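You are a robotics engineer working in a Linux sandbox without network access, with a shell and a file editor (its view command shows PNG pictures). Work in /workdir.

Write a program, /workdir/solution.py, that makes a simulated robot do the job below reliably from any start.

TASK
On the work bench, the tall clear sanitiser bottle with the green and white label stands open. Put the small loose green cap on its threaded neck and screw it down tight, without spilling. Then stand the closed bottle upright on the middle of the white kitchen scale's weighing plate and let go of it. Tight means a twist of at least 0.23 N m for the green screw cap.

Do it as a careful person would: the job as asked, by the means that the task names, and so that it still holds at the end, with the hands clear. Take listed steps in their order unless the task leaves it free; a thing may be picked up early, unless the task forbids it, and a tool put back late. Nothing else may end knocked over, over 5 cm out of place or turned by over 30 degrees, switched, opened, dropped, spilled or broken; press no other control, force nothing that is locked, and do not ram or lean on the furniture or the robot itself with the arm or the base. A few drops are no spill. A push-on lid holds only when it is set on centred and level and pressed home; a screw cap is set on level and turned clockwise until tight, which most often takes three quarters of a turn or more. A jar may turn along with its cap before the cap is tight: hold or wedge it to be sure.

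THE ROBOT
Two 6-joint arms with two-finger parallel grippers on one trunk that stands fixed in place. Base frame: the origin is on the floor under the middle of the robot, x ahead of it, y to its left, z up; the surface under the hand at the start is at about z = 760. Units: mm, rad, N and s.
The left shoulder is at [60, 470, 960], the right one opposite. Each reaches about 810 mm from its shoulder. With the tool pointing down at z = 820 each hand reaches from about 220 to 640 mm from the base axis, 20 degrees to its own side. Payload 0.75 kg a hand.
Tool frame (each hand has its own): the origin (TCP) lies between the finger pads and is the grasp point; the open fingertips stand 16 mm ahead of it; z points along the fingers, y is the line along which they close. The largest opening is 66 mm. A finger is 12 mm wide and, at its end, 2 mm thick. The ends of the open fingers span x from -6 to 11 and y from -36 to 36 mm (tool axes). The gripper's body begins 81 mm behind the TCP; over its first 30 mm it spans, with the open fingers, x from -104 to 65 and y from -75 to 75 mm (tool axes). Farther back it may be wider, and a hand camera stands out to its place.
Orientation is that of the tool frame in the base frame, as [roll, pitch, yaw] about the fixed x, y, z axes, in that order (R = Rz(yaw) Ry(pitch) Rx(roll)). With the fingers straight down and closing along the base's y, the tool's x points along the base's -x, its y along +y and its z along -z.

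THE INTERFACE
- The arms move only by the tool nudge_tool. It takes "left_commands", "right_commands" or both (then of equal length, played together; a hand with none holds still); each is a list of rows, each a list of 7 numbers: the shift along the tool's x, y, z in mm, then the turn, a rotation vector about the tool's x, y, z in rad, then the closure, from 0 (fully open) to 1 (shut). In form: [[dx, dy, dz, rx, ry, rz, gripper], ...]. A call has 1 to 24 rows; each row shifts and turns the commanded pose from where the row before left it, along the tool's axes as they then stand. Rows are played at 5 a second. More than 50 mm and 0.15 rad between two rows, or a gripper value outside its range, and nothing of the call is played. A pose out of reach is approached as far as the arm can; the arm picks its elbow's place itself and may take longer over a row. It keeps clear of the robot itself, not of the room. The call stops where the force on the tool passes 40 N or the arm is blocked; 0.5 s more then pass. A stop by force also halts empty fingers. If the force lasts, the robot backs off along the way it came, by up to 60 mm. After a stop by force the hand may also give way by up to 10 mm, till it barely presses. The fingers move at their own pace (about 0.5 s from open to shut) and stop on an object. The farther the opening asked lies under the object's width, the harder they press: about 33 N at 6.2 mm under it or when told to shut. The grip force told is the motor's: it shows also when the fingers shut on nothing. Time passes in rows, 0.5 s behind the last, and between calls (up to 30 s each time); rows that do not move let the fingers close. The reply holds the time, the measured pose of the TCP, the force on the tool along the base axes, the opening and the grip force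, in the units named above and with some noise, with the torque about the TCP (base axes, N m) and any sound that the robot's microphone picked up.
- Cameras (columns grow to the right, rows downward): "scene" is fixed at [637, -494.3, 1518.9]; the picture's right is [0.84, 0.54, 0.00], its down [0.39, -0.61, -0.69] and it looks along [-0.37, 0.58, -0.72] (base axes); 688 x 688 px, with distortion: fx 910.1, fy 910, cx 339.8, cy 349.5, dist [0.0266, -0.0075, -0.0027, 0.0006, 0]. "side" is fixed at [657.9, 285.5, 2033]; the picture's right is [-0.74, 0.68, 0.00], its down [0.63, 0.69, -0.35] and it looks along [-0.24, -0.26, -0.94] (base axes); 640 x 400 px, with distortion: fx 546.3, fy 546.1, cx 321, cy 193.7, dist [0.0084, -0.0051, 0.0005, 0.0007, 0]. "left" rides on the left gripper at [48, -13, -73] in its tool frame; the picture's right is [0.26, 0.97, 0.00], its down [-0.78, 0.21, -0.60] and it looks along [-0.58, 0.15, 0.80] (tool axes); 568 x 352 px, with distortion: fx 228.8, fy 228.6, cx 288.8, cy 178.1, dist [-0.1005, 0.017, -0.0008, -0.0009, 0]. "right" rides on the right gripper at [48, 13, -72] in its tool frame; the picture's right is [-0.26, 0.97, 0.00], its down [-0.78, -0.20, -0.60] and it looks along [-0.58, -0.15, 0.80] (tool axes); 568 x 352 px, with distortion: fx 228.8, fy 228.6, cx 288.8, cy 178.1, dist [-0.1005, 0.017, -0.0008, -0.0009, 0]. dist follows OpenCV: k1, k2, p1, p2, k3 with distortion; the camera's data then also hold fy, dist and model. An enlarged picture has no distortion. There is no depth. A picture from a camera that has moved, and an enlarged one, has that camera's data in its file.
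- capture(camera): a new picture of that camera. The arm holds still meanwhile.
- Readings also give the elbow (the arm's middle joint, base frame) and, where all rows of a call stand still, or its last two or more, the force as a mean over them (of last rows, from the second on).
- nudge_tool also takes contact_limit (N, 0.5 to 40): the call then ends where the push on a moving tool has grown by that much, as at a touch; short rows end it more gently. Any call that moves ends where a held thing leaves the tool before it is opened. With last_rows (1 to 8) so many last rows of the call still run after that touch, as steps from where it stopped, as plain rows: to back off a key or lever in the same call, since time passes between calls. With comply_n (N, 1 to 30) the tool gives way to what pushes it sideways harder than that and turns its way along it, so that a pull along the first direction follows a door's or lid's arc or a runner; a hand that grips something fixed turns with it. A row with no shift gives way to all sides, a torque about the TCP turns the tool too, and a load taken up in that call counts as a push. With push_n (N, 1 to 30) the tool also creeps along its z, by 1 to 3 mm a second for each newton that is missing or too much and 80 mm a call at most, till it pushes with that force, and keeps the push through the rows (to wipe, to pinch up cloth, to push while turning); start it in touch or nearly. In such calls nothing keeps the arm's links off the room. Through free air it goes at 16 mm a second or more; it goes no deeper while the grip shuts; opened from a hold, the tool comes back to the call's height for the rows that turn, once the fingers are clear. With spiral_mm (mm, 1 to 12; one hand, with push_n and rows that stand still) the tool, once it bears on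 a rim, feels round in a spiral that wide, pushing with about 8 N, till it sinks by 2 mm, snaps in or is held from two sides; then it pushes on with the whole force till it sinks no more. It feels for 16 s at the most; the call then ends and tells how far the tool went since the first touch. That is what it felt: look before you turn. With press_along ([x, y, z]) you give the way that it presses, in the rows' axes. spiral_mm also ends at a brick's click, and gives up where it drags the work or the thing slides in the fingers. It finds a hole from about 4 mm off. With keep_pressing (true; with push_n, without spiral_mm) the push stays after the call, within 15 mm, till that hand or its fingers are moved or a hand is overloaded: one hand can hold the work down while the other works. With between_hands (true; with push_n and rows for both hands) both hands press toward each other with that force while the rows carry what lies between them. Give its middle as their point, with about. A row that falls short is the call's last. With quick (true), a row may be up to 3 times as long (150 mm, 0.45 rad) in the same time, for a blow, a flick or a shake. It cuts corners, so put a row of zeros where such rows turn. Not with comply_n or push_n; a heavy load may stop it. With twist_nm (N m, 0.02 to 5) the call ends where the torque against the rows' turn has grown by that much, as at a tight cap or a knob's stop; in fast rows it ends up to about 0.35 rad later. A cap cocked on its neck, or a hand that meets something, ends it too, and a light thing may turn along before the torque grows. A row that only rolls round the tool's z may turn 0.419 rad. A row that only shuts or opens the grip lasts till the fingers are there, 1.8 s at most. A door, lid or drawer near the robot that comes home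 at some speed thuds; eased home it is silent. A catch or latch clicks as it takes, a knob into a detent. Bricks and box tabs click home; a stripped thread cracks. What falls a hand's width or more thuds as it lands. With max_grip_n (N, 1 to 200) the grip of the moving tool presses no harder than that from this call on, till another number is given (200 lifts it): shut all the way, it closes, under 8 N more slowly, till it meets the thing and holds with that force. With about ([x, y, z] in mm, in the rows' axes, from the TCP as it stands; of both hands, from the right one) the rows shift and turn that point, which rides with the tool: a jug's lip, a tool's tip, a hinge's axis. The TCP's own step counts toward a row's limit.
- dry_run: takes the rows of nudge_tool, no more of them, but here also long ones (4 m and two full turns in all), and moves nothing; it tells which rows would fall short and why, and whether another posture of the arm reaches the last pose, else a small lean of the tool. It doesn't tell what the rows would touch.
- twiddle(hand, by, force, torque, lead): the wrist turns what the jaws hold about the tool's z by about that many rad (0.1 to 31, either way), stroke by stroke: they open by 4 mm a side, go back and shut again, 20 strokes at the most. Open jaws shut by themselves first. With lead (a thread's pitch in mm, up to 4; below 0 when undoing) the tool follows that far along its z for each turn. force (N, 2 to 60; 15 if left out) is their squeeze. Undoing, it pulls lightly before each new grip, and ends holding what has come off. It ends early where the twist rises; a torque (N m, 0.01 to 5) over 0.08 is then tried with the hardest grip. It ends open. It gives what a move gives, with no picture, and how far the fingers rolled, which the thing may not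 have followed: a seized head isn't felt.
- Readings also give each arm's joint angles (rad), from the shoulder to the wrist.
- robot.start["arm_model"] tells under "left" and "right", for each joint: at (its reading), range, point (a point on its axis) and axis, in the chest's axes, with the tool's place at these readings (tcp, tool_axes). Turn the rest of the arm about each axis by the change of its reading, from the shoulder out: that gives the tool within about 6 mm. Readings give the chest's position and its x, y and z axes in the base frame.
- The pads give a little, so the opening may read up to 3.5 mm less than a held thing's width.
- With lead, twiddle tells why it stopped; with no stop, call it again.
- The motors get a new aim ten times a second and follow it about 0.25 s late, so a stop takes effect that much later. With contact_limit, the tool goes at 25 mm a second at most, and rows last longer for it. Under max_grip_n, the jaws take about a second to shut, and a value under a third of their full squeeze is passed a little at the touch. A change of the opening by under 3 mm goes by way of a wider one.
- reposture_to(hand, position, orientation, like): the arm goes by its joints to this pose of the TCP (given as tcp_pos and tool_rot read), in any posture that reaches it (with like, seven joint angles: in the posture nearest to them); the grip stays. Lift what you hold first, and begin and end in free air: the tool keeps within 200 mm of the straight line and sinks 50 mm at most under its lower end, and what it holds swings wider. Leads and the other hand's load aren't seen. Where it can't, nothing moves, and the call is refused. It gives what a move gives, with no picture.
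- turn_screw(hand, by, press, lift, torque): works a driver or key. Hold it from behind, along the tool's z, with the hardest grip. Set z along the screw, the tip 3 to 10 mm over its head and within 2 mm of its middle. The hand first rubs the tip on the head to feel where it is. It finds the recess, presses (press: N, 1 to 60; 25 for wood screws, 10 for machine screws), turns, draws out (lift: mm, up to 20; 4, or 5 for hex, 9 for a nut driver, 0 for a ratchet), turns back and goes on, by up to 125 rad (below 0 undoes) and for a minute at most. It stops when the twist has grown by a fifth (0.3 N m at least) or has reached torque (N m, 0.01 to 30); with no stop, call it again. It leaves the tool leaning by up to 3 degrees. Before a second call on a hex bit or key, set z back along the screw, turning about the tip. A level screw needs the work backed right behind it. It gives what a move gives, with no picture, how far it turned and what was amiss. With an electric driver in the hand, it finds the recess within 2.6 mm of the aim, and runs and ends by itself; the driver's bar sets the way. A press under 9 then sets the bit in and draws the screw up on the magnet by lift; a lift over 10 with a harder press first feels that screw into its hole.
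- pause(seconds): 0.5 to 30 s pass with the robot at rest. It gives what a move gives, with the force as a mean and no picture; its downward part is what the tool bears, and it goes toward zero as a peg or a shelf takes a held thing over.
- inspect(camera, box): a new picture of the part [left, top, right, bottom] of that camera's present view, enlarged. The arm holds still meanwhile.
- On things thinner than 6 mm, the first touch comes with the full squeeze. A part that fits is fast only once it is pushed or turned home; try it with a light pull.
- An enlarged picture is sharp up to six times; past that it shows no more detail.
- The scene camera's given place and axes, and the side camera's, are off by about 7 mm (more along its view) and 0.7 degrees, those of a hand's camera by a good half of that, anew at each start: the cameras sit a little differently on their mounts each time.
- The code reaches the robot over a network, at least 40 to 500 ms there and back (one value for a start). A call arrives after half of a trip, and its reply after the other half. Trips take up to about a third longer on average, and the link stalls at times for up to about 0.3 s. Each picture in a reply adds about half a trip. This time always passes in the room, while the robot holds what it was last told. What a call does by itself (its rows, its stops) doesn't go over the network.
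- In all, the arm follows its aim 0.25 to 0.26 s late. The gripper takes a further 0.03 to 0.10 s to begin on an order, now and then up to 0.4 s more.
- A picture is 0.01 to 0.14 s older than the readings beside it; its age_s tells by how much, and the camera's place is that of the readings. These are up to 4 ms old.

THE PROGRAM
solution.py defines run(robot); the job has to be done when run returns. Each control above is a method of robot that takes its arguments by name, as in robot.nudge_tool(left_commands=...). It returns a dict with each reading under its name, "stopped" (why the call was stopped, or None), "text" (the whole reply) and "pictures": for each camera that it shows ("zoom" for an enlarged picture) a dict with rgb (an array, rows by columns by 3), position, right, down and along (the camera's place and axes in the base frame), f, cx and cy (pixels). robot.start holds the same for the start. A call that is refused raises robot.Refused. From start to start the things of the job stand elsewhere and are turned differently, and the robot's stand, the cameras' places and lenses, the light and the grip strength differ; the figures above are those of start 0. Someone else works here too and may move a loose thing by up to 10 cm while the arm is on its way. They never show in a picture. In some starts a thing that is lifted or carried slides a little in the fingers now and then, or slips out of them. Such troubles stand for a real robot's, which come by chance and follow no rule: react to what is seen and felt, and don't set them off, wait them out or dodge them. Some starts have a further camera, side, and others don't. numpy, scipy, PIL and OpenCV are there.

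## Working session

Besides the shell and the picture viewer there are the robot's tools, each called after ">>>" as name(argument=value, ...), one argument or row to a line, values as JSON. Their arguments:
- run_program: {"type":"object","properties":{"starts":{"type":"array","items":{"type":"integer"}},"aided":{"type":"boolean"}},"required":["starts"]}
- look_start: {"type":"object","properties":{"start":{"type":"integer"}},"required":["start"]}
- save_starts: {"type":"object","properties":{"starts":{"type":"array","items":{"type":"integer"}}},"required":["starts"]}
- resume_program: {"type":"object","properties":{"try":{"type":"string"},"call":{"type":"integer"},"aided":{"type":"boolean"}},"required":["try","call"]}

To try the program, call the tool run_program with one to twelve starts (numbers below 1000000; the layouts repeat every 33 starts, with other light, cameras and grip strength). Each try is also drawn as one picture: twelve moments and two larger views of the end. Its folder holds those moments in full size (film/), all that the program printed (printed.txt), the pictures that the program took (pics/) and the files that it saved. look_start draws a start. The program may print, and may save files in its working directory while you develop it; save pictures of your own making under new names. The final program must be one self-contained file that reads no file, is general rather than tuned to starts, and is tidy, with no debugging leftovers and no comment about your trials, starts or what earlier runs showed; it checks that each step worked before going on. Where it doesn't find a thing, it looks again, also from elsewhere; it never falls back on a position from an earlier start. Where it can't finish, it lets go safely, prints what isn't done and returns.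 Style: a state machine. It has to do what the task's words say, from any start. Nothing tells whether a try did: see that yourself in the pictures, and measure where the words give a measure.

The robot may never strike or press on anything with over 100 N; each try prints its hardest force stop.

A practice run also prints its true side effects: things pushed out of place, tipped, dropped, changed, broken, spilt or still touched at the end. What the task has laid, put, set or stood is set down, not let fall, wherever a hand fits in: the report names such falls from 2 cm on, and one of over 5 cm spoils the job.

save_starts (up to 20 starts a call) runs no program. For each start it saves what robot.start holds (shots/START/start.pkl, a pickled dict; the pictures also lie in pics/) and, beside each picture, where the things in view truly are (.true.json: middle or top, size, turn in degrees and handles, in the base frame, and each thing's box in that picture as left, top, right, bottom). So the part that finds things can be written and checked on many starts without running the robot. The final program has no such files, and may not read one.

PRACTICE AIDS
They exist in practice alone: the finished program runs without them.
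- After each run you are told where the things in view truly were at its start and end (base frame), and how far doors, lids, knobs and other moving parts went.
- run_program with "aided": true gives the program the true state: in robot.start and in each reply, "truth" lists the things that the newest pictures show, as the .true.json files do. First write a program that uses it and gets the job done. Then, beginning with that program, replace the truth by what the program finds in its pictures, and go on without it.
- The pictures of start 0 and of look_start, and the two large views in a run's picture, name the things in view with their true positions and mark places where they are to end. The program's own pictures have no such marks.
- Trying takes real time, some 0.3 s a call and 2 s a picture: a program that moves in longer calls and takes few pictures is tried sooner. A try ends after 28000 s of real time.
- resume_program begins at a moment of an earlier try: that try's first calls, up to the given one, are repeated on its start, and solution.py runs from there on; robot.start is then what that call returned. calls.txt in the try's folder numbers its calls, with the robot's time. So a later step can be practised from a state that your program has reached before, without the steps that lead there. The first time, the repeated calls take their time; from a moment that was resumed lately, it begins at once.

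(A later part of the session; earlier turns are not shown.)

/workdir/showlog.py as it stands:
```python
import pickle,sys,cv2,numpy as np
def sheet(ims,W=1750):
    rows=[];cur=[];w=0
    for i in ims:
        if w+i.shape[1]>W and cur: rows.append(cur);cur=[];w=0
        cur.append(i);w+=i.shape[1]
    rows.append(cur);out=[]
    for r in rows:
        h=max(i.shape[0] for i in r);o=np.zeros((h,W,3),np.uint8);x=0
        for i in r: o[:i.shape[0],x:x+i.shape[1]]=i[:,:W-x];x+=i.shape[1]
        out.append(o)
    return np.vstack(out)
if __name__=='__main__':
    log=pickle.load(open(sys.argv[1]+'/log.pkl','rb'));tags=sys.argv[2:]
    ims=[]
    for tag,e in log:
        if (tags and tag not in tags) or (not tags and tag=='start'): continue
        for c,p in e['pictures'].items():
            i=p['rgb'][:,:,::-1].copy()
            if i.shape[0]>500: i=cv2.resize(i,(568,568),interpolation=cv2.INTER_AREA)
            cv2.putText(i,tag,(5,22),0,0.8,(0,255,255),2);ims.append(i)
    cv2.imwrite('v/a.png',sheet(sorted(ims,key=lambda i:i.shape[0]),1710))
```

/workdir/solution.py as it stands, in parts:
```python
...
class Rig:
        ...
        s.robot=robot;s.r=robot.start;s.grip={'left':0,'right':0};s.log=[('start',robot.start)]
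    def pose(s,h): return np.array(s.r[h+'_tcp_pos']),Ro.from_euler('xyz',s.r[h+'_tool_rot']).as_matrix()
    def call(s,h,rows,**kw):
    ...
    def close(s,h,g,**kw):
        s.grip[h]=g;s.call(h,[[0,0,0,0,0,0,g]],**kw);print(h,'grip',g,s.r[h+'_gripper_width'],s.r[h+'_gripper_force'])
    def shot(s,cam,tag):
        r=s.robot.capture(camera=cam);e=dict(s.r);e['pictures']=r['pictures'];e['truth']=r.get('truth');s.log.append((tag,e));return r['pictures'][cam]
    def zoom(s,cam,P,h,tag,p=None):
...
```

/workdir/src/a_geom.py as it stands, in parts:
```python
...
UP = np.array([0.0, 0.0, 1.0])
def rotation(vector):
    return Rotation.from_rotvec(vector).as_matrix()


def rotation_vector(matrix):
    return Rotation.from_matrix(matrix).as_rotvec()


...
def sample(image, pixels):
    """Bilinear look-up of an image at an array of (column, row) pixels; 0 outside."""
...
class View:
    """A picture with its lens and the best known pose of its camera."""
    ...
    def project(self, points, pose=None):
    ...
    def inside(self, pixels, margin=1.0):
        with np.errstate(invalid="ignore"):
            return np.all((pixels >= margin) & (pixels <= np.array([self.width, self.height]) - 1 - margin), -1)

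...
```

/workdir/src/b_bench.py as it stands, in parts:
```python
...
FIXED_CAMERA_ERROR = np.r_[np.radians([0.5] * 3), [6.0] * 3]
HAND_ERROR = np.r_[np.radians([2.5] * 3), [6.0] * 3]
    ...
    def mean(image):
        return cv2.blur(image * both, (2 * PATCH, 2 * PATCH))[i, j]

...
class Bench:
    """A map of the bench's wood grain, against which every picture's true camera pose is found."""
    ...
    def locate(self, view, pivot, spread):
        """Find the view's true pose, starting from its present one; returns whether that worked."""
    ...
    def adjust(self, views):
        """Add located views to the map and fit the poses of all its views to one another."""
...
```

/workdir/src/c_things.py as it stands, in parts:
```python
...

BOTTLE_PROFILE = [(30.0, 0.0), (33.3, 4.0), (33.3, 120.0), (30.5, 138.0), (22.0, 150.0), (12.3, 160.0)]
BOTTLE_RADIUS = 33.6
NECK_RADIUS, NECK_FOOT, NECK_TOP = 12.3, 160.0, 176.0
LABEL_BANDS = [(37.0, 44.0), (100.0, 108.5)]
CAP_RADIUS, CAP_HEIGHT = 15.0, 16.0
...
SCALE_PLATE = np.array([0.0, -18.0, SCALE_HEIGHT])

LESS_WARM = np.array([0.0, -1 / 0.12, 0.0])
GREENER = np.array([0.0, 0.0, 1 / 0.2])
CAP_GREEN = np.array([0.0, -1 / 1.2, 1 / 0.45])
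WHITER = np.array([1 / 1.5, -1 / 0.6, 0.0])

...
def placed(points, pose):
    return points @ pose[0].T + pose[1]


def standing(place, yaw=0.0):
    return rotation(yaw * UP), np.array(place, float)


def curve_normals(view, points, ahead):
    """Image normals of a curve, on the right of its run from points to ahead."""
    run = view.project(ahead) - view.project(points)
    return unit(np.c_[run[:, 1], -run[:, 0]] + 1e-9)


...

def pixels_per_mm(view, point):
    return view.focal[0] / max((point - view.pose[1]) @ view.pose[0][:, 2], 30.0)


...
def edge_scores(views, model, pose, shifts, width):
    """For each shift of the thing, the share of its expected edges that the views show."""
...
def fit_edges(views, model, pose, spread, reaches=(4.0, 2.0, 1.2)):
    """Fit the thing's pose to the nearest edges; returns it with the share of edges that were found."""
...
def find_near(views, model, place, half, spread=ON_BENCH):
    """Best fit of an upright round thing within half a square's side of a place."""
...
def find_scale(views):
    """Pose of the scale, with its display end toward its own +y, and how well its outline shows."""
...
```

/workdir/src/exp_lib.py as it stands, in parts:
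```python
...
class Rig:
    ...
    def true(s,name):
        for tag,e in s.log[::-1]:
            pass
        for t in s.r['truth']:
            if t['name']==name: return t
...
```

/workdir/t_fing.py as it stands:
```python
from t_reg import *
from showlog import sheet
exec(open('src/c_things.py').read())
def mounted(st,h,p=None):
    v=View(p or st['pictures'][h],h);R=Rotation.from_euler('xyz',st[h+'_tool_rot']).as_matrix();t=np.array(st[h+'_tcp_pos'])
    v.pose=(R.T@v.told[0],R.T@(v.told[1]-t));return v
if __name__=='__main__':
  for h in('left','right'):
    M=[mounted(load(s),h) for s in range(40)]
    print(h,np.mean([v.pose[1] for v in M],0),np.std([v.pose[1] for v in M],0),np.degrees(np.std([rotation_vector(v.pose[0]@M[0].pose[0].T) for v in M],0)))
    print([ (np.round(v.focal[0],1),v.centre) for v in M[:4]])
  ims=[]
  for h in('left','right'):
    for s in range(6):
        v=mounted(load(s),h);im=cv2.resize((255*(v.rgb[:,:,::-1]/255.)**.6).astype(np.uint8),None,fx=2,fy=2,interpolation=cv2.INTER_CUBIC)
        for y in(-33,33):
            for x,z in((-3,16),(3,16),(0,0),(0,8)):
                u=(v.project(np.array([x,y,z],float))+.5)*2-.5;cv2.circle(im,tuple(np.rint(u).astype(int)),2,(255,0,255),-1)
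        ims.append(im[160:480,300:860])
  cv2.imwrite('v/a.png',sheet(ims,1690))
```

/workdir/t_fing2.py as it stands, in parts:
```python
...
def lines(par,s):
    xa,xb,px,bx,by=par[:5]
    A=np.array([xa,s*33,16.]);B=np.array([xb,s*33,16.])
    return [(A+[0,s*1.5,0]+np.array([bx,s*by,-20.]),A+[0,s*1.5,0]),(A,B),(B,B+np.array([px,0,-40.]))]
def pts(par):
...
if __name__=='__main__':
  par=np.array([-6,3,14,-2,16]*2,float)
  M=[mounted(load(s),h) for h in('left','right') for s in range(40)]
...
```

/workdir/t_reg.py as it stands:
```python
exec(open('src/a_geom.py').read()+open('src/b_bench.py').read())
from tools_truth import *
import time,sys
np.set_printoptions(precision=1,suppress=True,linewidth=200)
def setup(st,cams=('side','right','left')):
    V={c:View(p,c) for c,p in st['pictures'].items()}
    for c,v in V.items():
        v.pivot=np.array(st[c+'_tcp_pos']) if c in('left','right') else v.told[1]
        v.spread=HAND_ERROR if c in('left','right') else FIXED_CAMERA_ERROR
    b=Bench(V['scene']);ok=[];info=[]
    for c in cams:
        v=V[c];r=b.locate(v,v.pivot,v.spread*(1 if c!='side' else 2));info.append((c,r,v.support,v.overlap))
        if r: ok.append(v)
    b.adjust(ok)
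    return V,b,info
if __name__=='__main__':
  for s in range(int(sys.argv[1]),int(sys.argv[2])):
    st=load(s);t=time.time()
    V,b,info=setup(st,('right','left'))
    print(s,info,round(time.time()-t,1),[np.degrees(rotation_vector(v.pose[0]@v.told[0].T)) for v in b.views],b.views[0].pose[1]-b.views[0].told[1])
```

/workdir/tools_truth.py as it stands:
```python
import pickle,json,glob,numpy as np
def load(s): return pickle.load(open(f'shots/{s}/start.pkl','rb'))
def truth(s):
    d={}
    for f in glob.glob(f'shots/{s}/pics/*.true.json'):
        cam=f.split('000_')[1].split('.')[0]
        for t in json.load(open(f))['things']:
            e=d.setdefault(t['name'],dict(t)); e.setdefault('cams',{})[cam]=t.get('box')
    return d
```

View /workdir/v/a.png

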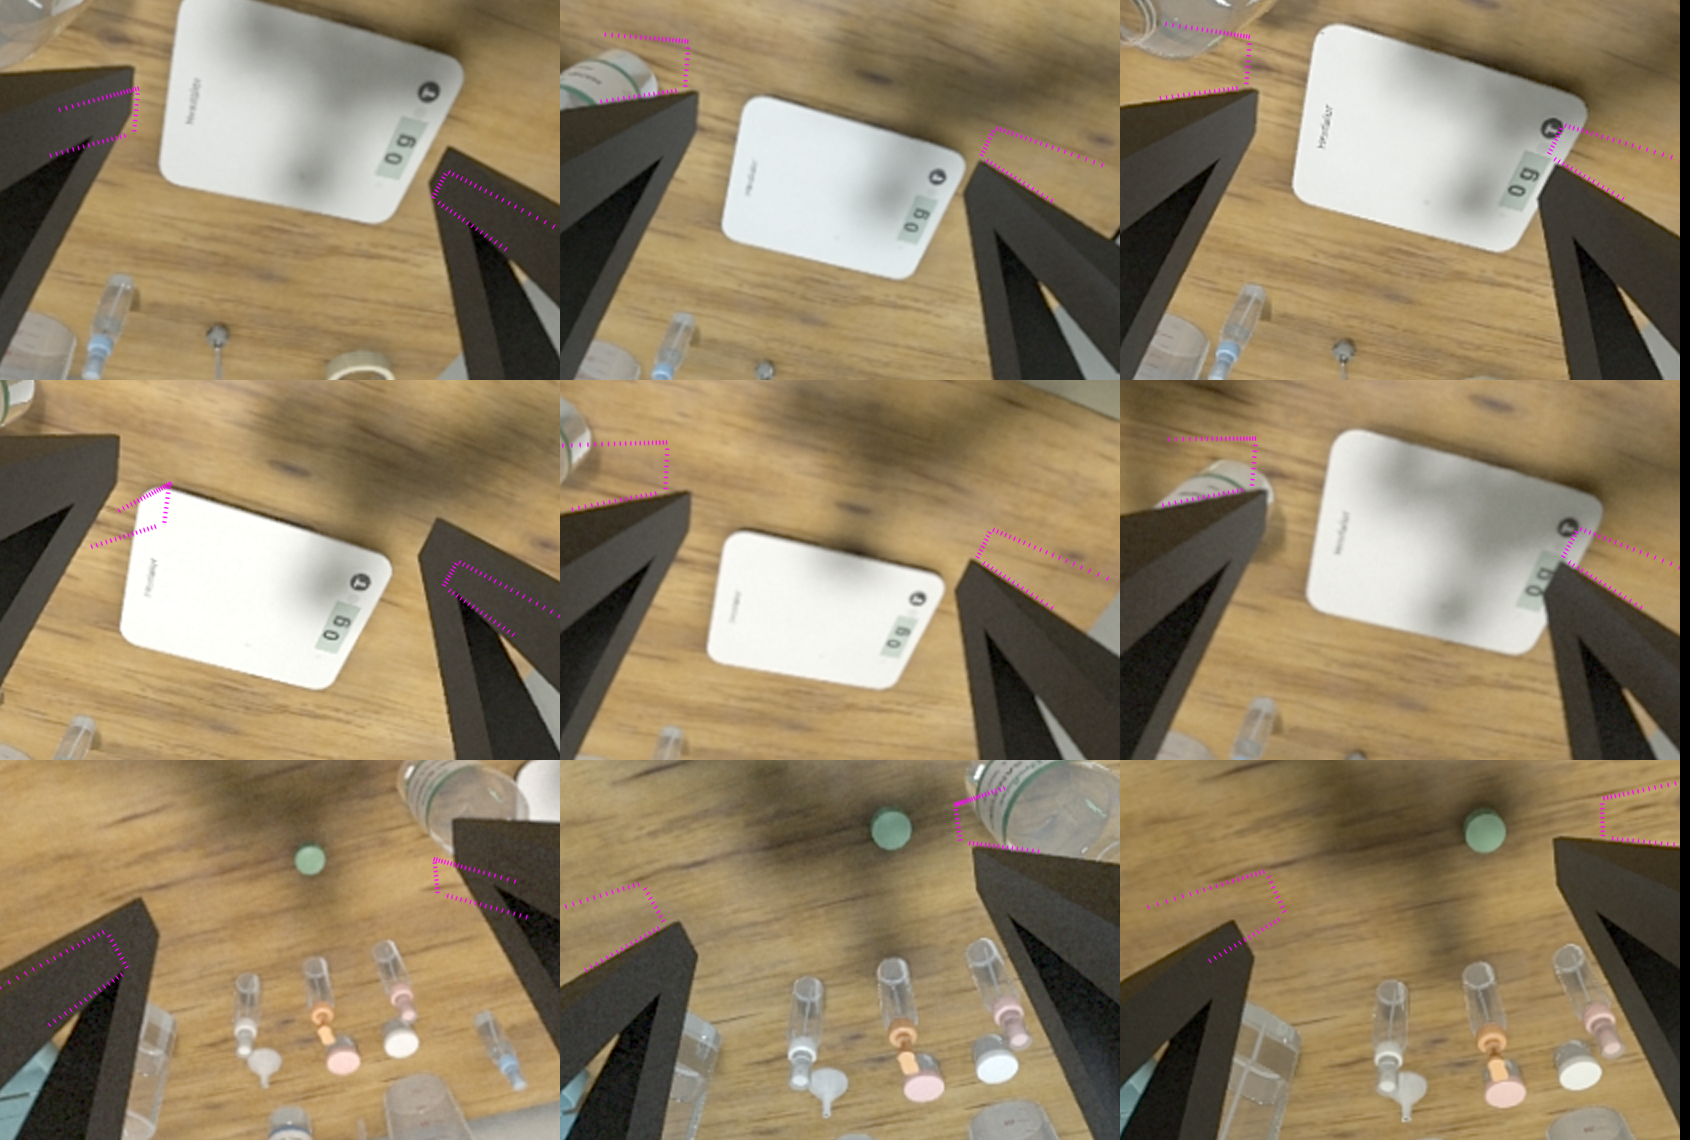

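```bash
cd /workdir && python3 - <<'E'
s=open('t_fing2.py').read()
s=s.replace("return [(A+[0,s*1.5,0]+np.array([bx,s*by,-20.]),A+[0,s*1.5,0]),(A,B),(B,B+np.array([px,0,-40.]))]","return [(B+[0,s*1.5,0]+np.array([bx,s*by,-20.]),B+[0,s*1.5,0]),(B,A),(A,A+np.array([px,0,-40.]))]")
s=s.replace("par=np.array([-6,3,14,-2,16]*2,float)","par=np.array([-2,7,-8,6,8]*2,float)")
open('t_fing2.py','w').write(s)
E
export OMP_NUM_THREADS=1; time python3 t_fing2.py
```

```text
0 [-1.81  8.05 -6.78  5.41  2.06 -1.83  8.02 -6.66  5.46  1.92] 0.2076333440420787 mean [-0.31 -0.6   0.42] [0.46 0.64 0.25] sd [3.48 2.78 4.01] [ 9.8   7.5  10.27]
1 [-1.83  8.1  -6.81  5.73  2.81 -1.86  8.09 -6.62  5.87  2.46] 0.18575183765994038 mean [-0.32 -0.51  0.38] [0.46 0.55 0.28] sd [3.5  2.77 4.04] [ 9.84  7.47 10.33]
2 [-1.78  8.13 -6.88  5.73  2.9  -1.77  8.13 -6.65  5.88  2.5 ] 0.19073735402963776 mean [-0.35 -0.53  0.39] [0.44 0.54 0.24] sd [3.49 2.77 4.03] [ 9.8   7.47 10.24]
3 [-1.83  8.09 -6.82  5.69  3.11 -1.88  8.08 -6.61  5.78  2.81] 0.1932000958579835 mean [-0.31 -0.53  0.38] [0.46 0.55 0.26] sd [3.5  2.77 4.04] [ 9.78  7.46 10.32]
4 [-1.84  8.08 -6.82  5.67  3.17 -1.88  8.08 -6.6   5.83  2.71] 0.18981208898038285 mean [-0.32 -0.53  0.39] [0.47 0.55 0.26] sd [3.5  2.77 4.04] [ 9.83  7.48 10.32]
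real	0m17.388s
user	0m16.505s
sys	0m0.981s
```

View /workdir/v/a.png

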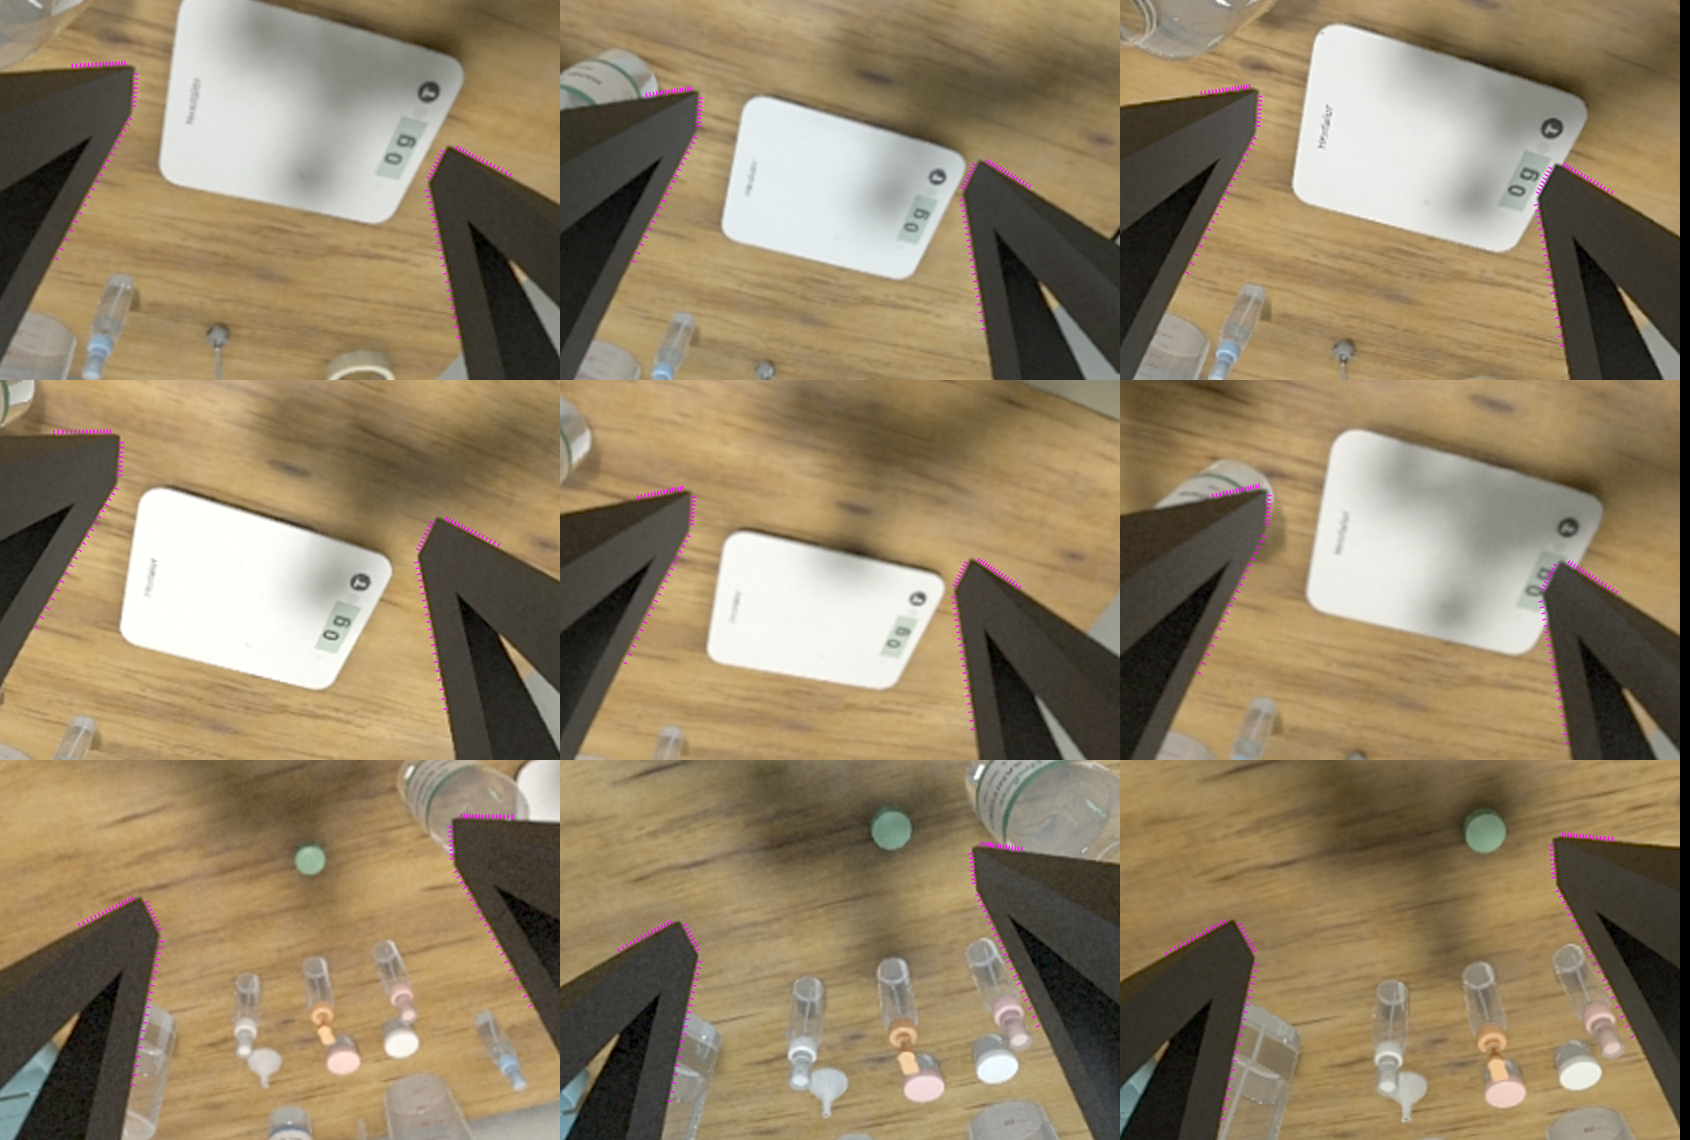

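```bash
cd /workdir && python3 - <<'E'
from tools_truth import *
import collections
D=collections.defaultdict(list)
rows=[]
for s in range(33):
    T=truth(s);C=np.array(T['green screw cap']['centre']) if 'green screw cap' in T else None
    B=np.array(T['sanitiser refill bottle']['centre'])
    rows.append((s,C[:2].astype(int).tolist(),B[:2].astype(int).tolist(),int(np.hypot(*(B-C)[:2])),int(np.hypot(B[0]-60,B[1]+470))))
    for f in glob.glob(f'shots/{s}/pics/*.true.json'):
        for t in json.load(open(f))['things']:
            if 'size' in t and 'foot_top_z' in t and t['name']!='sanitiser refill bottle':
                D[(t['name'],tuple(np.round((np.array(t['centre'])-C)[:2]/5).astype(int)*5),tuple(t['size']),t['foot_top_z'][1])].append(s)
for k,v in sorted(D.items(),key=lambda k:k[0][1]): print(k[0],[int(a) for a in k[1]],k[2],k[3],len(set(v)))
print(rows)
print({k:(v['range']) for k,v in load(0)['arm_model'].items()})
E
```

```text
green screw cap [0, 0] (30.0, 30.0, 16.0) 776.0 33
kitchen scale [40, 320] (170.0, 220.0, 18.0) 778.0 33
clear spray cover [140, -110] (19.0, 18.0, 28.0) 881.0 33
white spray top [140, -110] (23.0, 23.0, 94.0) 860.0 31
small white-topped spray bottle [140, -110] (31.0, 31.0, 91.0) 851.0 18
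orange pump top [140, -25] (23.0, 23.0, 92.0) 858.0 33
small orange-topped lotion bottle [140, -25] (31.0, 31.0, 91.0) 851.0 31
clear spray cover [140, 60] (19.0, 18.0, 28.0) 881.0 33
pink spray top [140, 60] (23.0, 23.0, 94.0) 860.0 33
small pink-topped spray bottle [140, 60] (31.0, 31.0, 91.0) 851.0 27
large white pump top [155, -255] (33.0, 33.0, 197.0) 968.0 5
clear spray cover [290, 180] (19.0, 18.0, 28.0) 881.0 2
[(0, [430, -190], [385, -59], 138, 523), (1, [430, -190], [416, -96], 95, 516), (2, [430, -190], [356, -33], 173, 527), (3, [480, -140], [394, -57], 119, 531), (4, [480, -140], [390, -86], 104, 506), (5, [430, -190], [470, -54], 141, 584), (6, [480, -190], [438, -70], 127, 550), (7, [480, -140], [404, -118], 79, 492), (8, [430, -90], [365, -5], 107, 556), (9, [430, -190], [408, -42], 149, 551), (10, [480, -140], [378, 65], 228, 622), (11, [430, -190], [340, -77], 144, 482), (12, [430, -140], [427, -60], 80, 550), (13, [430, -190], [438, -50], 140, 565), (14, [430, -140], [345, -16], 150, 536), (15, [480, -140], [368, -2], 177, 560), (16, [430, -140], [474, -48], 101, 591), (17, [430, -190], [384, -84], 115, 503), (18, [480, -140], [366, -57], 141, 514), (19, [430, -190], [383, -57], 141, 524), (20, [430, -190], [360, -124], 96, 457), (21, [430, -190], [344, -67], 150, 493), (22, [430, -190], [434, -52], 138, 560), (23, [430, -140], [411, -61], 81, 538), (24, [430, -190], [347, -138], 97, 438), (25, [430, -190], [392, -40], 154, 543), (26, [430, -190], [390, -55], 140, 530), (27, [430, -140], [467, 17], 161, 634), (28, [430, -190], [347, -32], 178, 523), (29, [430, -190], [475, -88], 111, 564), (30, [480, -140], [515, -22], 123, 638), (31, [430, -190], [452, -90], 102, 545), (32, [430, -190], [352, -38], 170, 521)]
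{'left': [[-3.05433, 3.05433], [-1.81514, 1.22173], [0.0, 0.0], [0.03491, 3.10669], [-3.05433, 3.05433], [-1.8326, 2.19911], [-3.05433, 3.05433]], 'right': [[-3.05433, 3.05433], [-1.81514, 1.22173], [0.0, 0.0], [0.03491, 3.10669], [-3.05433, 3.05433], [-1.8326, 2.19911], [-3.05433, 3.05433]]}
```

```bash
cd /workdir && cat > t_ortho.py <<'E'
from t_reg import *
from showlog import sheet
ims=[]
for s in (0,3):
    st=load(s);V,b,info=setup(st,('right','left'));C=np.array(truth(s)['green screw cap']['centre'])
    x,y=np.meshgrid(np.arange(150,900,1.4),np.arange(-550,600,1.4),indexing='ij');P=np.dstack([x,y,0*x+760])
    for c in ('side','right','left'):
        if c not in V: continue
        im=sample(V[c].rgb,V[c].project(P))[:,:,::-1].copy()
        for xx in range(200,900,100): cv2.line(im,(0,int((xx-150)/1.4)),(12,int((xx-150)/1.4)),(0,255,255));cv2.putText(im,str(xx),(14,int((xx-150)/1.4)+4),0,.4,(0,255,255))
        for yy in range(-500,600,100): cv2.putText(im,'|'+str(yy),(int((yy+550)/1.4),12),0,.4,(0,255,255))
        ims.append(im)
cv2.imwrite('v/a.png',sheet(ims[:4],1650))
E
export OMP_NUM_THREADS=1; python3 t_ortho.py
```

```text
(no output)
```

View /workdir/v/a.png

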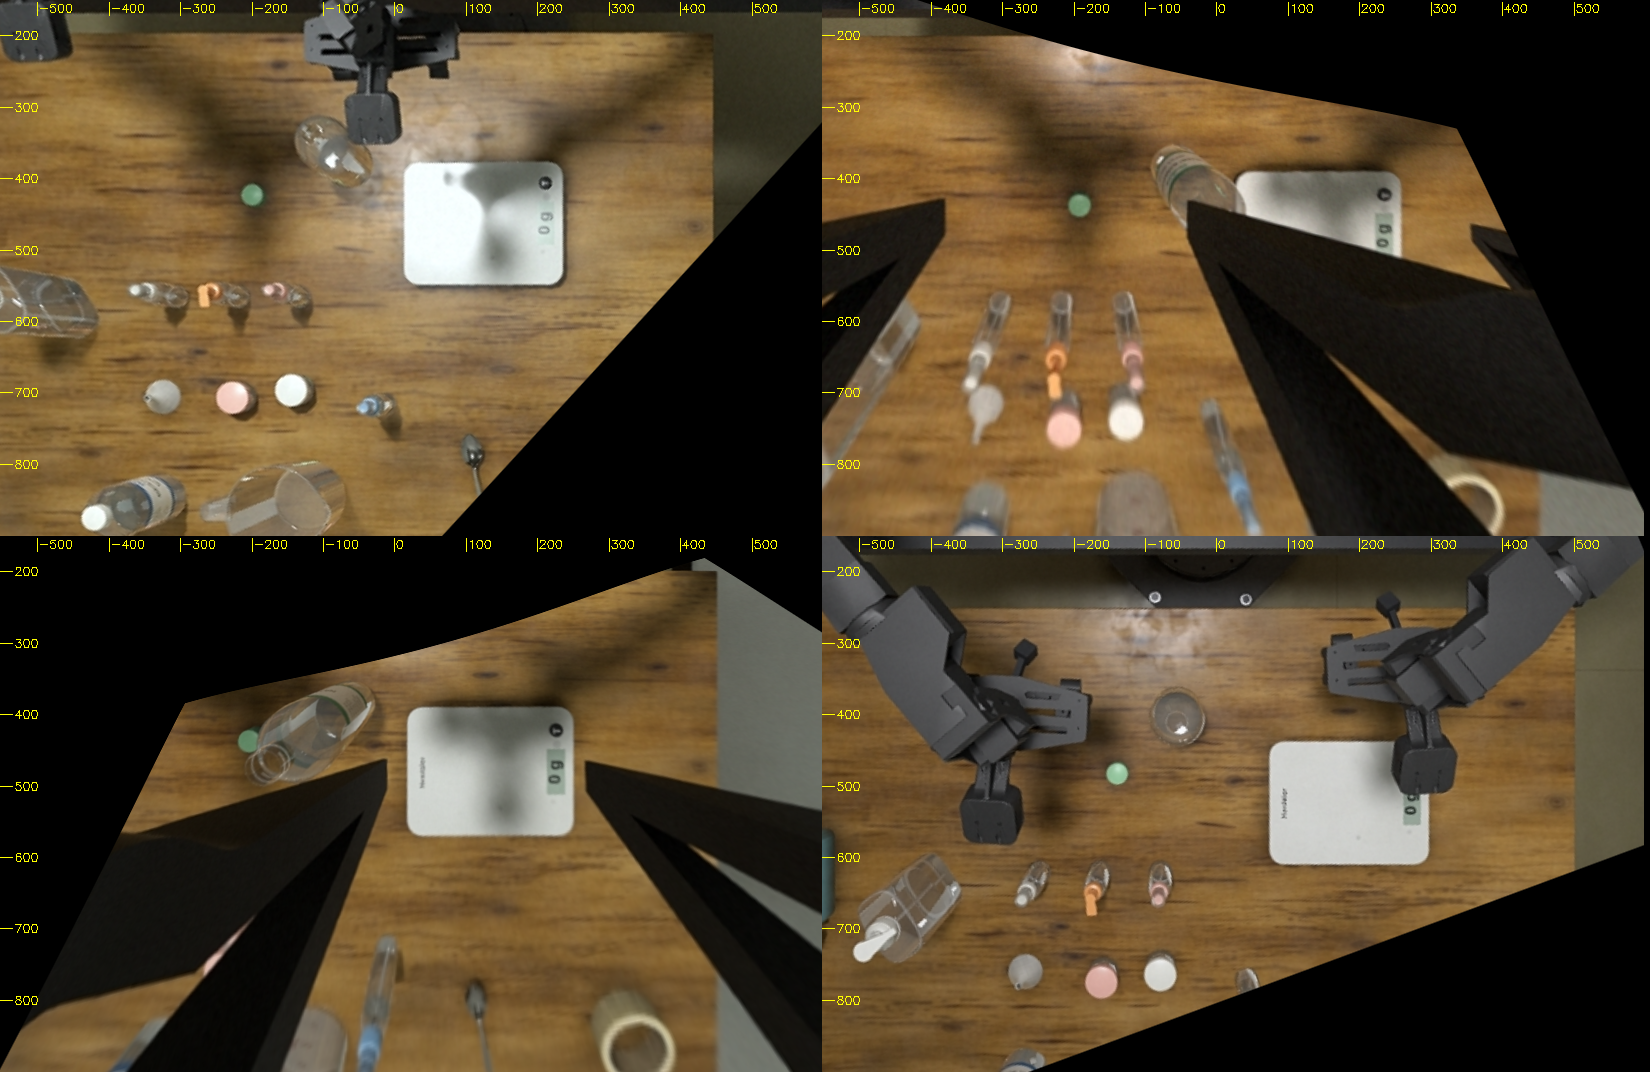

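```bash
cd /workdir && python3 - <<'E'
s=open('src/c_things.py').read()
s=s.replace("BOTTLE_PROFILE = [(30.0, 0.0), (33.3, 4.0), (33.3, 120.0), (30.5, 138.0), (22.0, 150.0), (12.3, 160.0)]",
"BOTTLE_PROFILE = [(32.0, 0.0), (33.6, 4.0), (34.3, 60.0), (34.2, 112.0), (33.8, 126.0), (32.1, 138.0),\n                  (28.4, 144.0), (23.5, 150.0), (19.7, 155.0), (12.5, 160.0)]")
s=s.replace("BOTTLE_RADIUS = 33.6","BOTTLE_RADIUS = 34.3")
s=s.replace("NECK_RADIUS, NECK_FOOT, NECK_TOP = 12.3, 160.0, 176.0","NECK_RADIUS, NECK_FOOT, NECK_TOP = 12.8, 167.0, 176.3")
s=s.replace("[(37.0, 44.0), (100.0, 108.5)]","[(40.2, 46.2), (101.9, 109.5)]")
s=s.replace("WHITER = np","DARKER = np.array([-1 / 0.6, 0.0, 0.0])\nWHITER = np")
s=s.replace('''def pixels_per_mm(''','''def finger_edges(view, pose):
    """The outline of the open fingers' ends, in the tool's frame."""
    edges = []
    for side in (-1, 1):
        for start, end, count in FINGER_OUTLINE:
            start, end = np.array([start, end]) * [1, side, 1]
            points = np.linspace(start, end, count + 2)[1:-1]
            normals = curve_normals(view, placed(points, pose), placed(points - 0.01 * side * (end - start), pose))
            edges.append((points, normals, DARKER))
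    return edges


def pixels_per_mm(''')
s=s.replace("\nLESS_WARM =","""FINGER_OUTLINE = [((13.8, 37.4, -4.0), (8.1, 34.5, 16.0), 14), ((8.1, 33.0, 16.0), (-1.85, 33.0, 16.0), 7),
                  ((-1.85, 33.0, 16.0), (-8.6, 33.0, -24.0), 18)]

LESS_WARM =""")
s=s.replace('''def standing(''','''def compose(outer, inner):
    return outer[0] @ inner[0], placed(inner[1], outer)


def inverse(pose):
    return pose[0].T, -pose[1] @ pose[0]


def standing(''')
open('src/c_things.py','w').write(s)
E
cat > src/d_hands.py <<'E'


# ---------------------------------------------------------------- the hands

MOUNT_ERROR = np.r_[np.radians([0.35] * 3), [3.5] * 3]
FULL_OPENING = 66.0
FINGER_MIDDLE, FINGER_TIP = 3.0, 16.0


def from_above(yaw):
    """Tool axes with the fingers straight down; at yaw 0 the camera is on the robot's side."""
    return rotation(yaw * UP) @ np.diag([-1.0, 1.0, -1.0])


def from_the_left(pitch):
    """Tool axes with the fingers toward the robot's right, dipped by pitch, and the camera on top."""
    return rotation(np.radians(-85) * UP) @ rotation([0, pitch, 0]) @ np.array([[0.0, 0, 1], [0, -1, 0], [1, 0, 0]])


class Hand:
    """One arm. Its readings are off, so it keeps track of their error with its camera and the bench map."""

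    def __init__(self, rig, side):
        self.rig, self.side = rig, side
        self.closure = 0.0
        self.error = (np.eye(3), np.zeros(3))
        self.told_mount = compose(inverse(self.read_pose()), View(rig.reading["pictures"][side], side).told)
        self.mount = self.told_mount

    def read(self, name):
        return self.rig.reading[f"{self.side}_{name}"]

    def read_pose(self):
        return Rotation.from_euler("xyz", self.read("tool_rot")).as_matrix(), np.array(self.read("tcp_pos"))

    def corrected(self, pose):
        return self.error[0] @ pose[0], pose[1] + self.error[1]

    @property
    def pose(self):
        return self.corrected(self.read_pose())

    @property
    def opening(self):
        return self.read("gripper_width")

    def play(self, rows, **options):
        """Play rows of shift and turn; returns why they were stopped, if they were."""
        rows = [[*map(float, row), self.closure] for row in rows]
        for first in range(0, len(rows), 24):
            self.rig.reading = self.rig.robot.nudge_tool(**{f"{self.side}_commands": rows[first:first + 24]}, **options)
            if self.rig.reading["stopped"]:
                return self.rig.reading["stopped"]
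        return None

    def shift(self, way, turn=np.zeros(3), step=30.0, **options):
        """Shift the hand along a straight line and turn it, both given in base axes."""
        axes = self.pose[0]
        count = int(max(1, np.ceil(np.linalg.norm(way) / step), np.ceil(np.linalg.norm(turn) / 0.13)))
        rows = [np.r_[way @ rotation(turn * n / count) @ axes, turn @ axes] / count for n in range(count)]
        return self.play(rows, **options)

    def move(self, place, axes=None, **options):
        here = self.pose
        turn = np.zeros(3) if axes is None else rotation_vector(axes @ here[0].T)
        return self.shift(place - here[1], turn, **options)

    def miss(self, place, axes):
        """How far the hand is from a pose; a degree counts as much as 1.5 mm."""
        here = self.pose
        return max(np.linalg.norm(place - here[1]), 86 * np.linalg.norm(rotation_vector(axes @ here[0].T)))

    def settle(self, place, axes, tolerance=1.0, tries=4, **options):
        """Move until the readings show the pose; returns whether they do."""
        for _ in range(tries):
            if self.miss(place, axes) < tolerance or self.move(place, axes, **options):
                break
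        return self.miss(place, axes) < tolerance

    def grip(self, opening, **options):
        self.closure = float(np.clip(1 - opening / FULL_OPENING, 0, 1))
        return self.play([np.zeros(6)], **options)

    def expect(self, view):
        """Give a picture of this hand's camera the pose that the known errors imply."""
        view.tool = compose(view.told, inverse(self.told_mount))
        view.pose = compose(self.corrected(view.tool), self.mount)
        view.pivot, view.spread = view.tool[1], HAND_ERROR
        return view

    def learn(self, view):
        """Take the readings' error from a picture whose true pose is known."""
        true = compose(view.pose, inverse(self.mount))
        self.error = (true[0] @ view.tool[0].T, true[1] - view.tool[1])

    def snap(self):
        return self.expect(View(self.rig.robot.capture(camera=self.side)["pictures"][self.side], self.side))

    def look(self):
        """A new picture, located on the bench map if it can be."""
        view = self.snap()
        view.located = self.rig.bench.locate(view, view.pivot, view.spread)
        if view.located:
            self.learn(view)
        return view

    def calibrate(self, views):
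        """Find where the camera sits on the hand, from the open fingertips in its pictures."""
        copies = [copy.copy(view) for view in views]
        for view in copies:
            view.pose = self.told_mount
        line = np.arange(-12.5, 12.6, 1.25)
        shifts = np.array([(x, y, z) for x in line for y in line for z in line[::2]])
        scores = edge_scores(copies, finger_edges, standing(np.zeros(3)), shifts, 1.0)
        start = standing(shifts[np.argmax(scores - 2e-4 * np.sum(shifts ** 2, 1))])
        tool, share = fit_edges(copies, finger_edges, start, MOUNT_ERROR, (2.0, 1.2, 0.8))
        if share > 0.5:
            self.mount = compose(inverse(tool), self.told_mount)
        return share > 0.5


class Rig:
    """The robot with its two hands, its cameras and the bench map that ties them together."""

    def __init__(self, robot):
        self.robot, self.reading = robot, robot.start
        self.left, self.right = Hand(self, "left"), Hand(self, "right")
        self.fixed = {}
        for camera in ("scene", "side"):
            if camera in robot.start["pictures"]:
                view = self.fixed[camera] = View(robot.start["pictures"][camera], camera)
                view.pivot, view.spread = view.told[1], FIXED_CAMERA_ERROR
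        self.bench = Bench(self.fixed["scene"])

    def watch(self, camera="scene"):
        """A new picture of a fixed camera."""
        view = View(self.robot.capture(camera=camera)["pictures"][camera], camera)
        view.pose = self.fixed[camera].pose
        return view

    def enlarge(self, view, point, radius):
        """An enlarged picture round a point, from a camera that has not moved since it took the view."""
        size = np.array([view.width, view.height])
        half = max(radius * pixels_per_mm(view, point) / size.min(), 1 / 12) * size
        middle = view.project(point)
        if not view.inside(middle) or half[0] > 0.4 * size[0]:
            return view
        middle = np.clip(middle, half, size - half)
        box = [int(side) for side in np.r_[middle - half, middle + half]]
        zoom = View(self.robot.inspect(camera=view.camera, box=box)["pictures"]["zoom"], view.camera)
        zoom.pose = compose(compose(view.pose, inverse(view.told)), zoom.told)
        return zoom
E
sed -i '1i import copy\n' src/a_geom.py
cat > src/dev.py <<'E'


# ---- DEV
import pickle, os, time, traceback
np.set_printoptions(precision=1, suppress=True, linewidth=220)
class Recorder:
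    def __init__(s, robot, replay=None, upto=0):
        s._robot = robot; s.calls = []; s.Refused = robot.Refused; s.start = robot.start; s.old = []
        if replay:
            d = pickle.load(open(replay, 'rb')); s.start = d['start']; s.old = d['calls'][:upto]
        s.t0 = time.process_time(); s.t = 0
    def __getattr__(s, name):
        def call(**kw):
            k = len(s.calls)
            if k < len(s.old):
                assert s.old[k][0] == name, (k, name, s.old[k][0])
                s.calls.append(s.old[k]); r = s.old[k][2]
            else:
                try: r = getattr(s._robot, name)(**kw)
                except s.Refused as e: r = str(e)
                s.calls.append((name, kw, r))
            if isinstance(r, str): raise s.Refused(r)
            s.t = r.get('t', s.t)
            if r.get('stopped'): note('   STOP', name, r['stopped'])
            return r
        return call
    def dump(s): pickle.dump({'start': s.start, 'calls': s.calls}, open('rec.pkl', 'wb'))
REC = None; NOTES = []
def note(*a):
    a = [round(float(x), 2) if isinstance(x, (float, np.floating)) else x for x in a]
    NOTES.append(f'[{len(REC.calls)} {REC.t:.0f}s] ' + ' '.join(map(str, a)))
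def deg(R): return np.degrees(rotation_vector(R))
def true_thing(name):
    for _, _, r in REC.calls[::-1] + [(0, 0, REC.start)]:
        for t in (r.get('truth') or []) if isinstance(r, dict) else []:
            if t['name'] == name: return {k: t[k] for k in t if k in ('centre', 'yaw', 'tilt', 'foot_top_z', 'now')}
def dev_run(robot, body, replay=None, upto=0):
    global REC
    REC = Recorder(robot, replay, upto); NOTES.clear()
    try: body(REC)
    except Exception: NOTES.append(traceback.format_exc()); print(NOTES[-1][-600:])
    finally:
        REC.dump(); open('notes.txt', 'w').write('\n'.join(NOTES) + '\n')
E
cat > src/e3.py <<'E'
def state(h,tag): note(tag,h.side,'true',h.pose[1],'read',h.read_pose()[1],'w',h.opening,h.read('gripper_force'),'F',h.read('wrist_force'),h.read('wrist_torque'))
def tb(): return true_thing('sanitiser refill bottle')
def tc(): return true_thing('green screw cap')
TILT=np.r_[0.05,0.05,0,10,10,10]
def survey(rig):
    L,R=rig.left,rig.right
    vs=[]
    for h in (R,L):
        v=h.expect(View(rig.reading['pictures'][h.side],h.side));note('cal',h.calibrate([v]),h.mount[1]-h.told_mount[1],deg(h.mount[0]@h.told_mount[0].T))
        if rig.bench.locate(h.expect(v),v.pivot,v.spread): vs.append(v)
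    rig.bench.adjust(vs)
    for v in vs: getattr(rig,v.camera).learn(v)
    sc=rig.fixed['scene']
    B,s=find_near([sc],bottle_edges,np.array([420,-40,760.]),200);C,s2=find_near([sc,vs[0]],cap_edges,np.array([420,-140,760.]),200)
    S,sh,dk=find_scale([sc]+vs)
    note('found',B,s,C,s2,placed(SCALE_PLATE,S),sh,dk,tb(),tc())
    R.move(np.array([330,-290,1060.]),from_above(0));v1=R.look()
    L.move(np.array([400,150,1050.]),from_the_left(np.pi/2));L.move(np.array([380,120,1030.]),from_the_left(0.6));v2=L.look()
    rig.bench.adjust([v for v in(v1,v2) if v.located]);R.learn(v1);L.learn(v2)
    note('adj',v1.located,v2.located,deg(R.error[0]),R.error[1],deg(L.error[0]),L.error[1])
    return B,C,S
def neck_pick(rig,B,zg=170.):
    L=rig.left;A=from_the_left(np.radians(10))
    def tcp(B,back): return B+zg*UP-A@[FINGER_MIDDLE,0,4+back]
    L.move(tcp(B,130),A);L.settle(tcp(B,130),A,3,1);v=L.look();z=rig.enlarge(v,B+95*UP,110)
    B,s=find_near([v,z],bottle_edges,B,20);note('B130',B,s,v.located,v.support,deg(L.error[0]),L.error[1])
    L.settle(tcp(B,40),A,2,2);v=L.look();B,s=find_near([v],bottle_edges,B,6);note('B40',B,s,v.located,v.support,deg(L.error[0]),L.error[1])
    ok=L.settle(tcp(B,0),A,1,3,step=15);v=L.look();note('at neck',ok,L.pose[1]-tcp(B,0),deg(L.pose[0]@A.T),v.located,v.support,deg(L.error[0]),L.error[1])
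    L.grip(0);state(L,'gripped');v=L.look();P,sh=fit_edges([v],bottle_edges,standing(B),TILT);note('held',P[1],deg(P[0]),sh,tb())
    return A,P
def carry(rig,A,P,W,lift):
    L=rig.left;p0=L.pose[1];inhand=compose(inverse(L.pose),P)
    def see(tag):
        nonlocal inhand
        v=L.look();Q,sh=fit_edges([v],bottle_edges,compose(L.pose,inhand),TILT);inhand=compose(inverse(L.pose),Q);note(tag,Q[1],deg(Q[0]),sh,'inhand',inhand[1],v.located,tb());state(L,'  ');return Q
    L.shift(lift*UP,step=6);Q=see('lift')
    L.shift((W[2]+lift-Q[1][2])*UP,step=6);Q=see('lift2')
    L.shift(W+lift*UP-Q[1],step=15);Q=see('over')
    L.shift(W+lift*UP-Q[1],-rotation_vector(Q[0]),step=15);Q=see('over2')
    for k in range(int(lift/4)+5):
        L.shift(-4*UP);state(L,'down')
    Q=see('stands')
    L.grip(66);state(L,'open');v=L.look();B,s=find_near([v],bottle_edges,Q[1]*[1,1,0]+W[2]*UP,6);note('B',B,s,tb())
    return B
def body(robot):
    rig=Rig(robot);L,R=rig.left,rig.right
    B,C,S=survey(rig)
    A,P=neck_pick(rig,B)
    B=carry(rig,A,P,np.array([C[0]-120,-70,760.]),12.)
    A=from_the_left(np.radians(5))
    def tcp(z): return B+z*UP-A@[FINGER_MIDDLE,0,4]
    for z in (165,155,150,146,143,140,137):
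        L.settle(tcp(z),A,1,3,step=8);state(L,f'z{z}');note(L.pose[1]-tcp(z))
        L.grip(0);state(L,'  shut');v=L.look();note('   ',L.pose[1]-tcp(z),tb());L.grip(66)
    rig.watch()
def run(robot): dev_run(robot,body)
E
cat > mk.sh <<'E'
#!/bin/bash
cd /workdir; cat src/a_geom.py src/b_bench.py src/c_things.py src/d_hands.py src/dev.py "$@" > solution.py; python3 -c "import ast;ast.parse(open('solution.py').read())"
E
chmod +x mk.sh; ./mk.sh src/e3.py; export OMP_NUM_THREADS=1; python3 - <<'E'
exec(open('/workdir/solution.py').read())
from tools_truth import *
import kin
print(np.abs(from_the_left(np.radians(15))-kin.side(-85,15)).max())
par,poses=pickle.load(open('fing.pkl','rb'))
class Rb: pass
d=[]
for s in range(40):
    r=Rb();r.start=load(s);rig=Rig(r)
    for k,h in enumerate((rig.left,rig.right)):
        t=time.time();ok=h.calibrate([View(r.start['pictures'][h.side],h.side)]);T=compose(h.told_mount,inverse(h.mount))
        d.append(placed(np.array([3,0,8.]),T)-placed(np.array([3,0,8.]),poses[40*k+s]))
        if not ok: print(s,h.side,'fail')
print(np.abs(d).max(0),np.std(d,0),np.mean(d,0),time.time()-t)
E
```

```text
2.220446049250313e-16
[0.17 0.22 0.88] [0.06 0.07 0.19] [ 0.01  0.03 -0.35] 0.07901740074157715
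```

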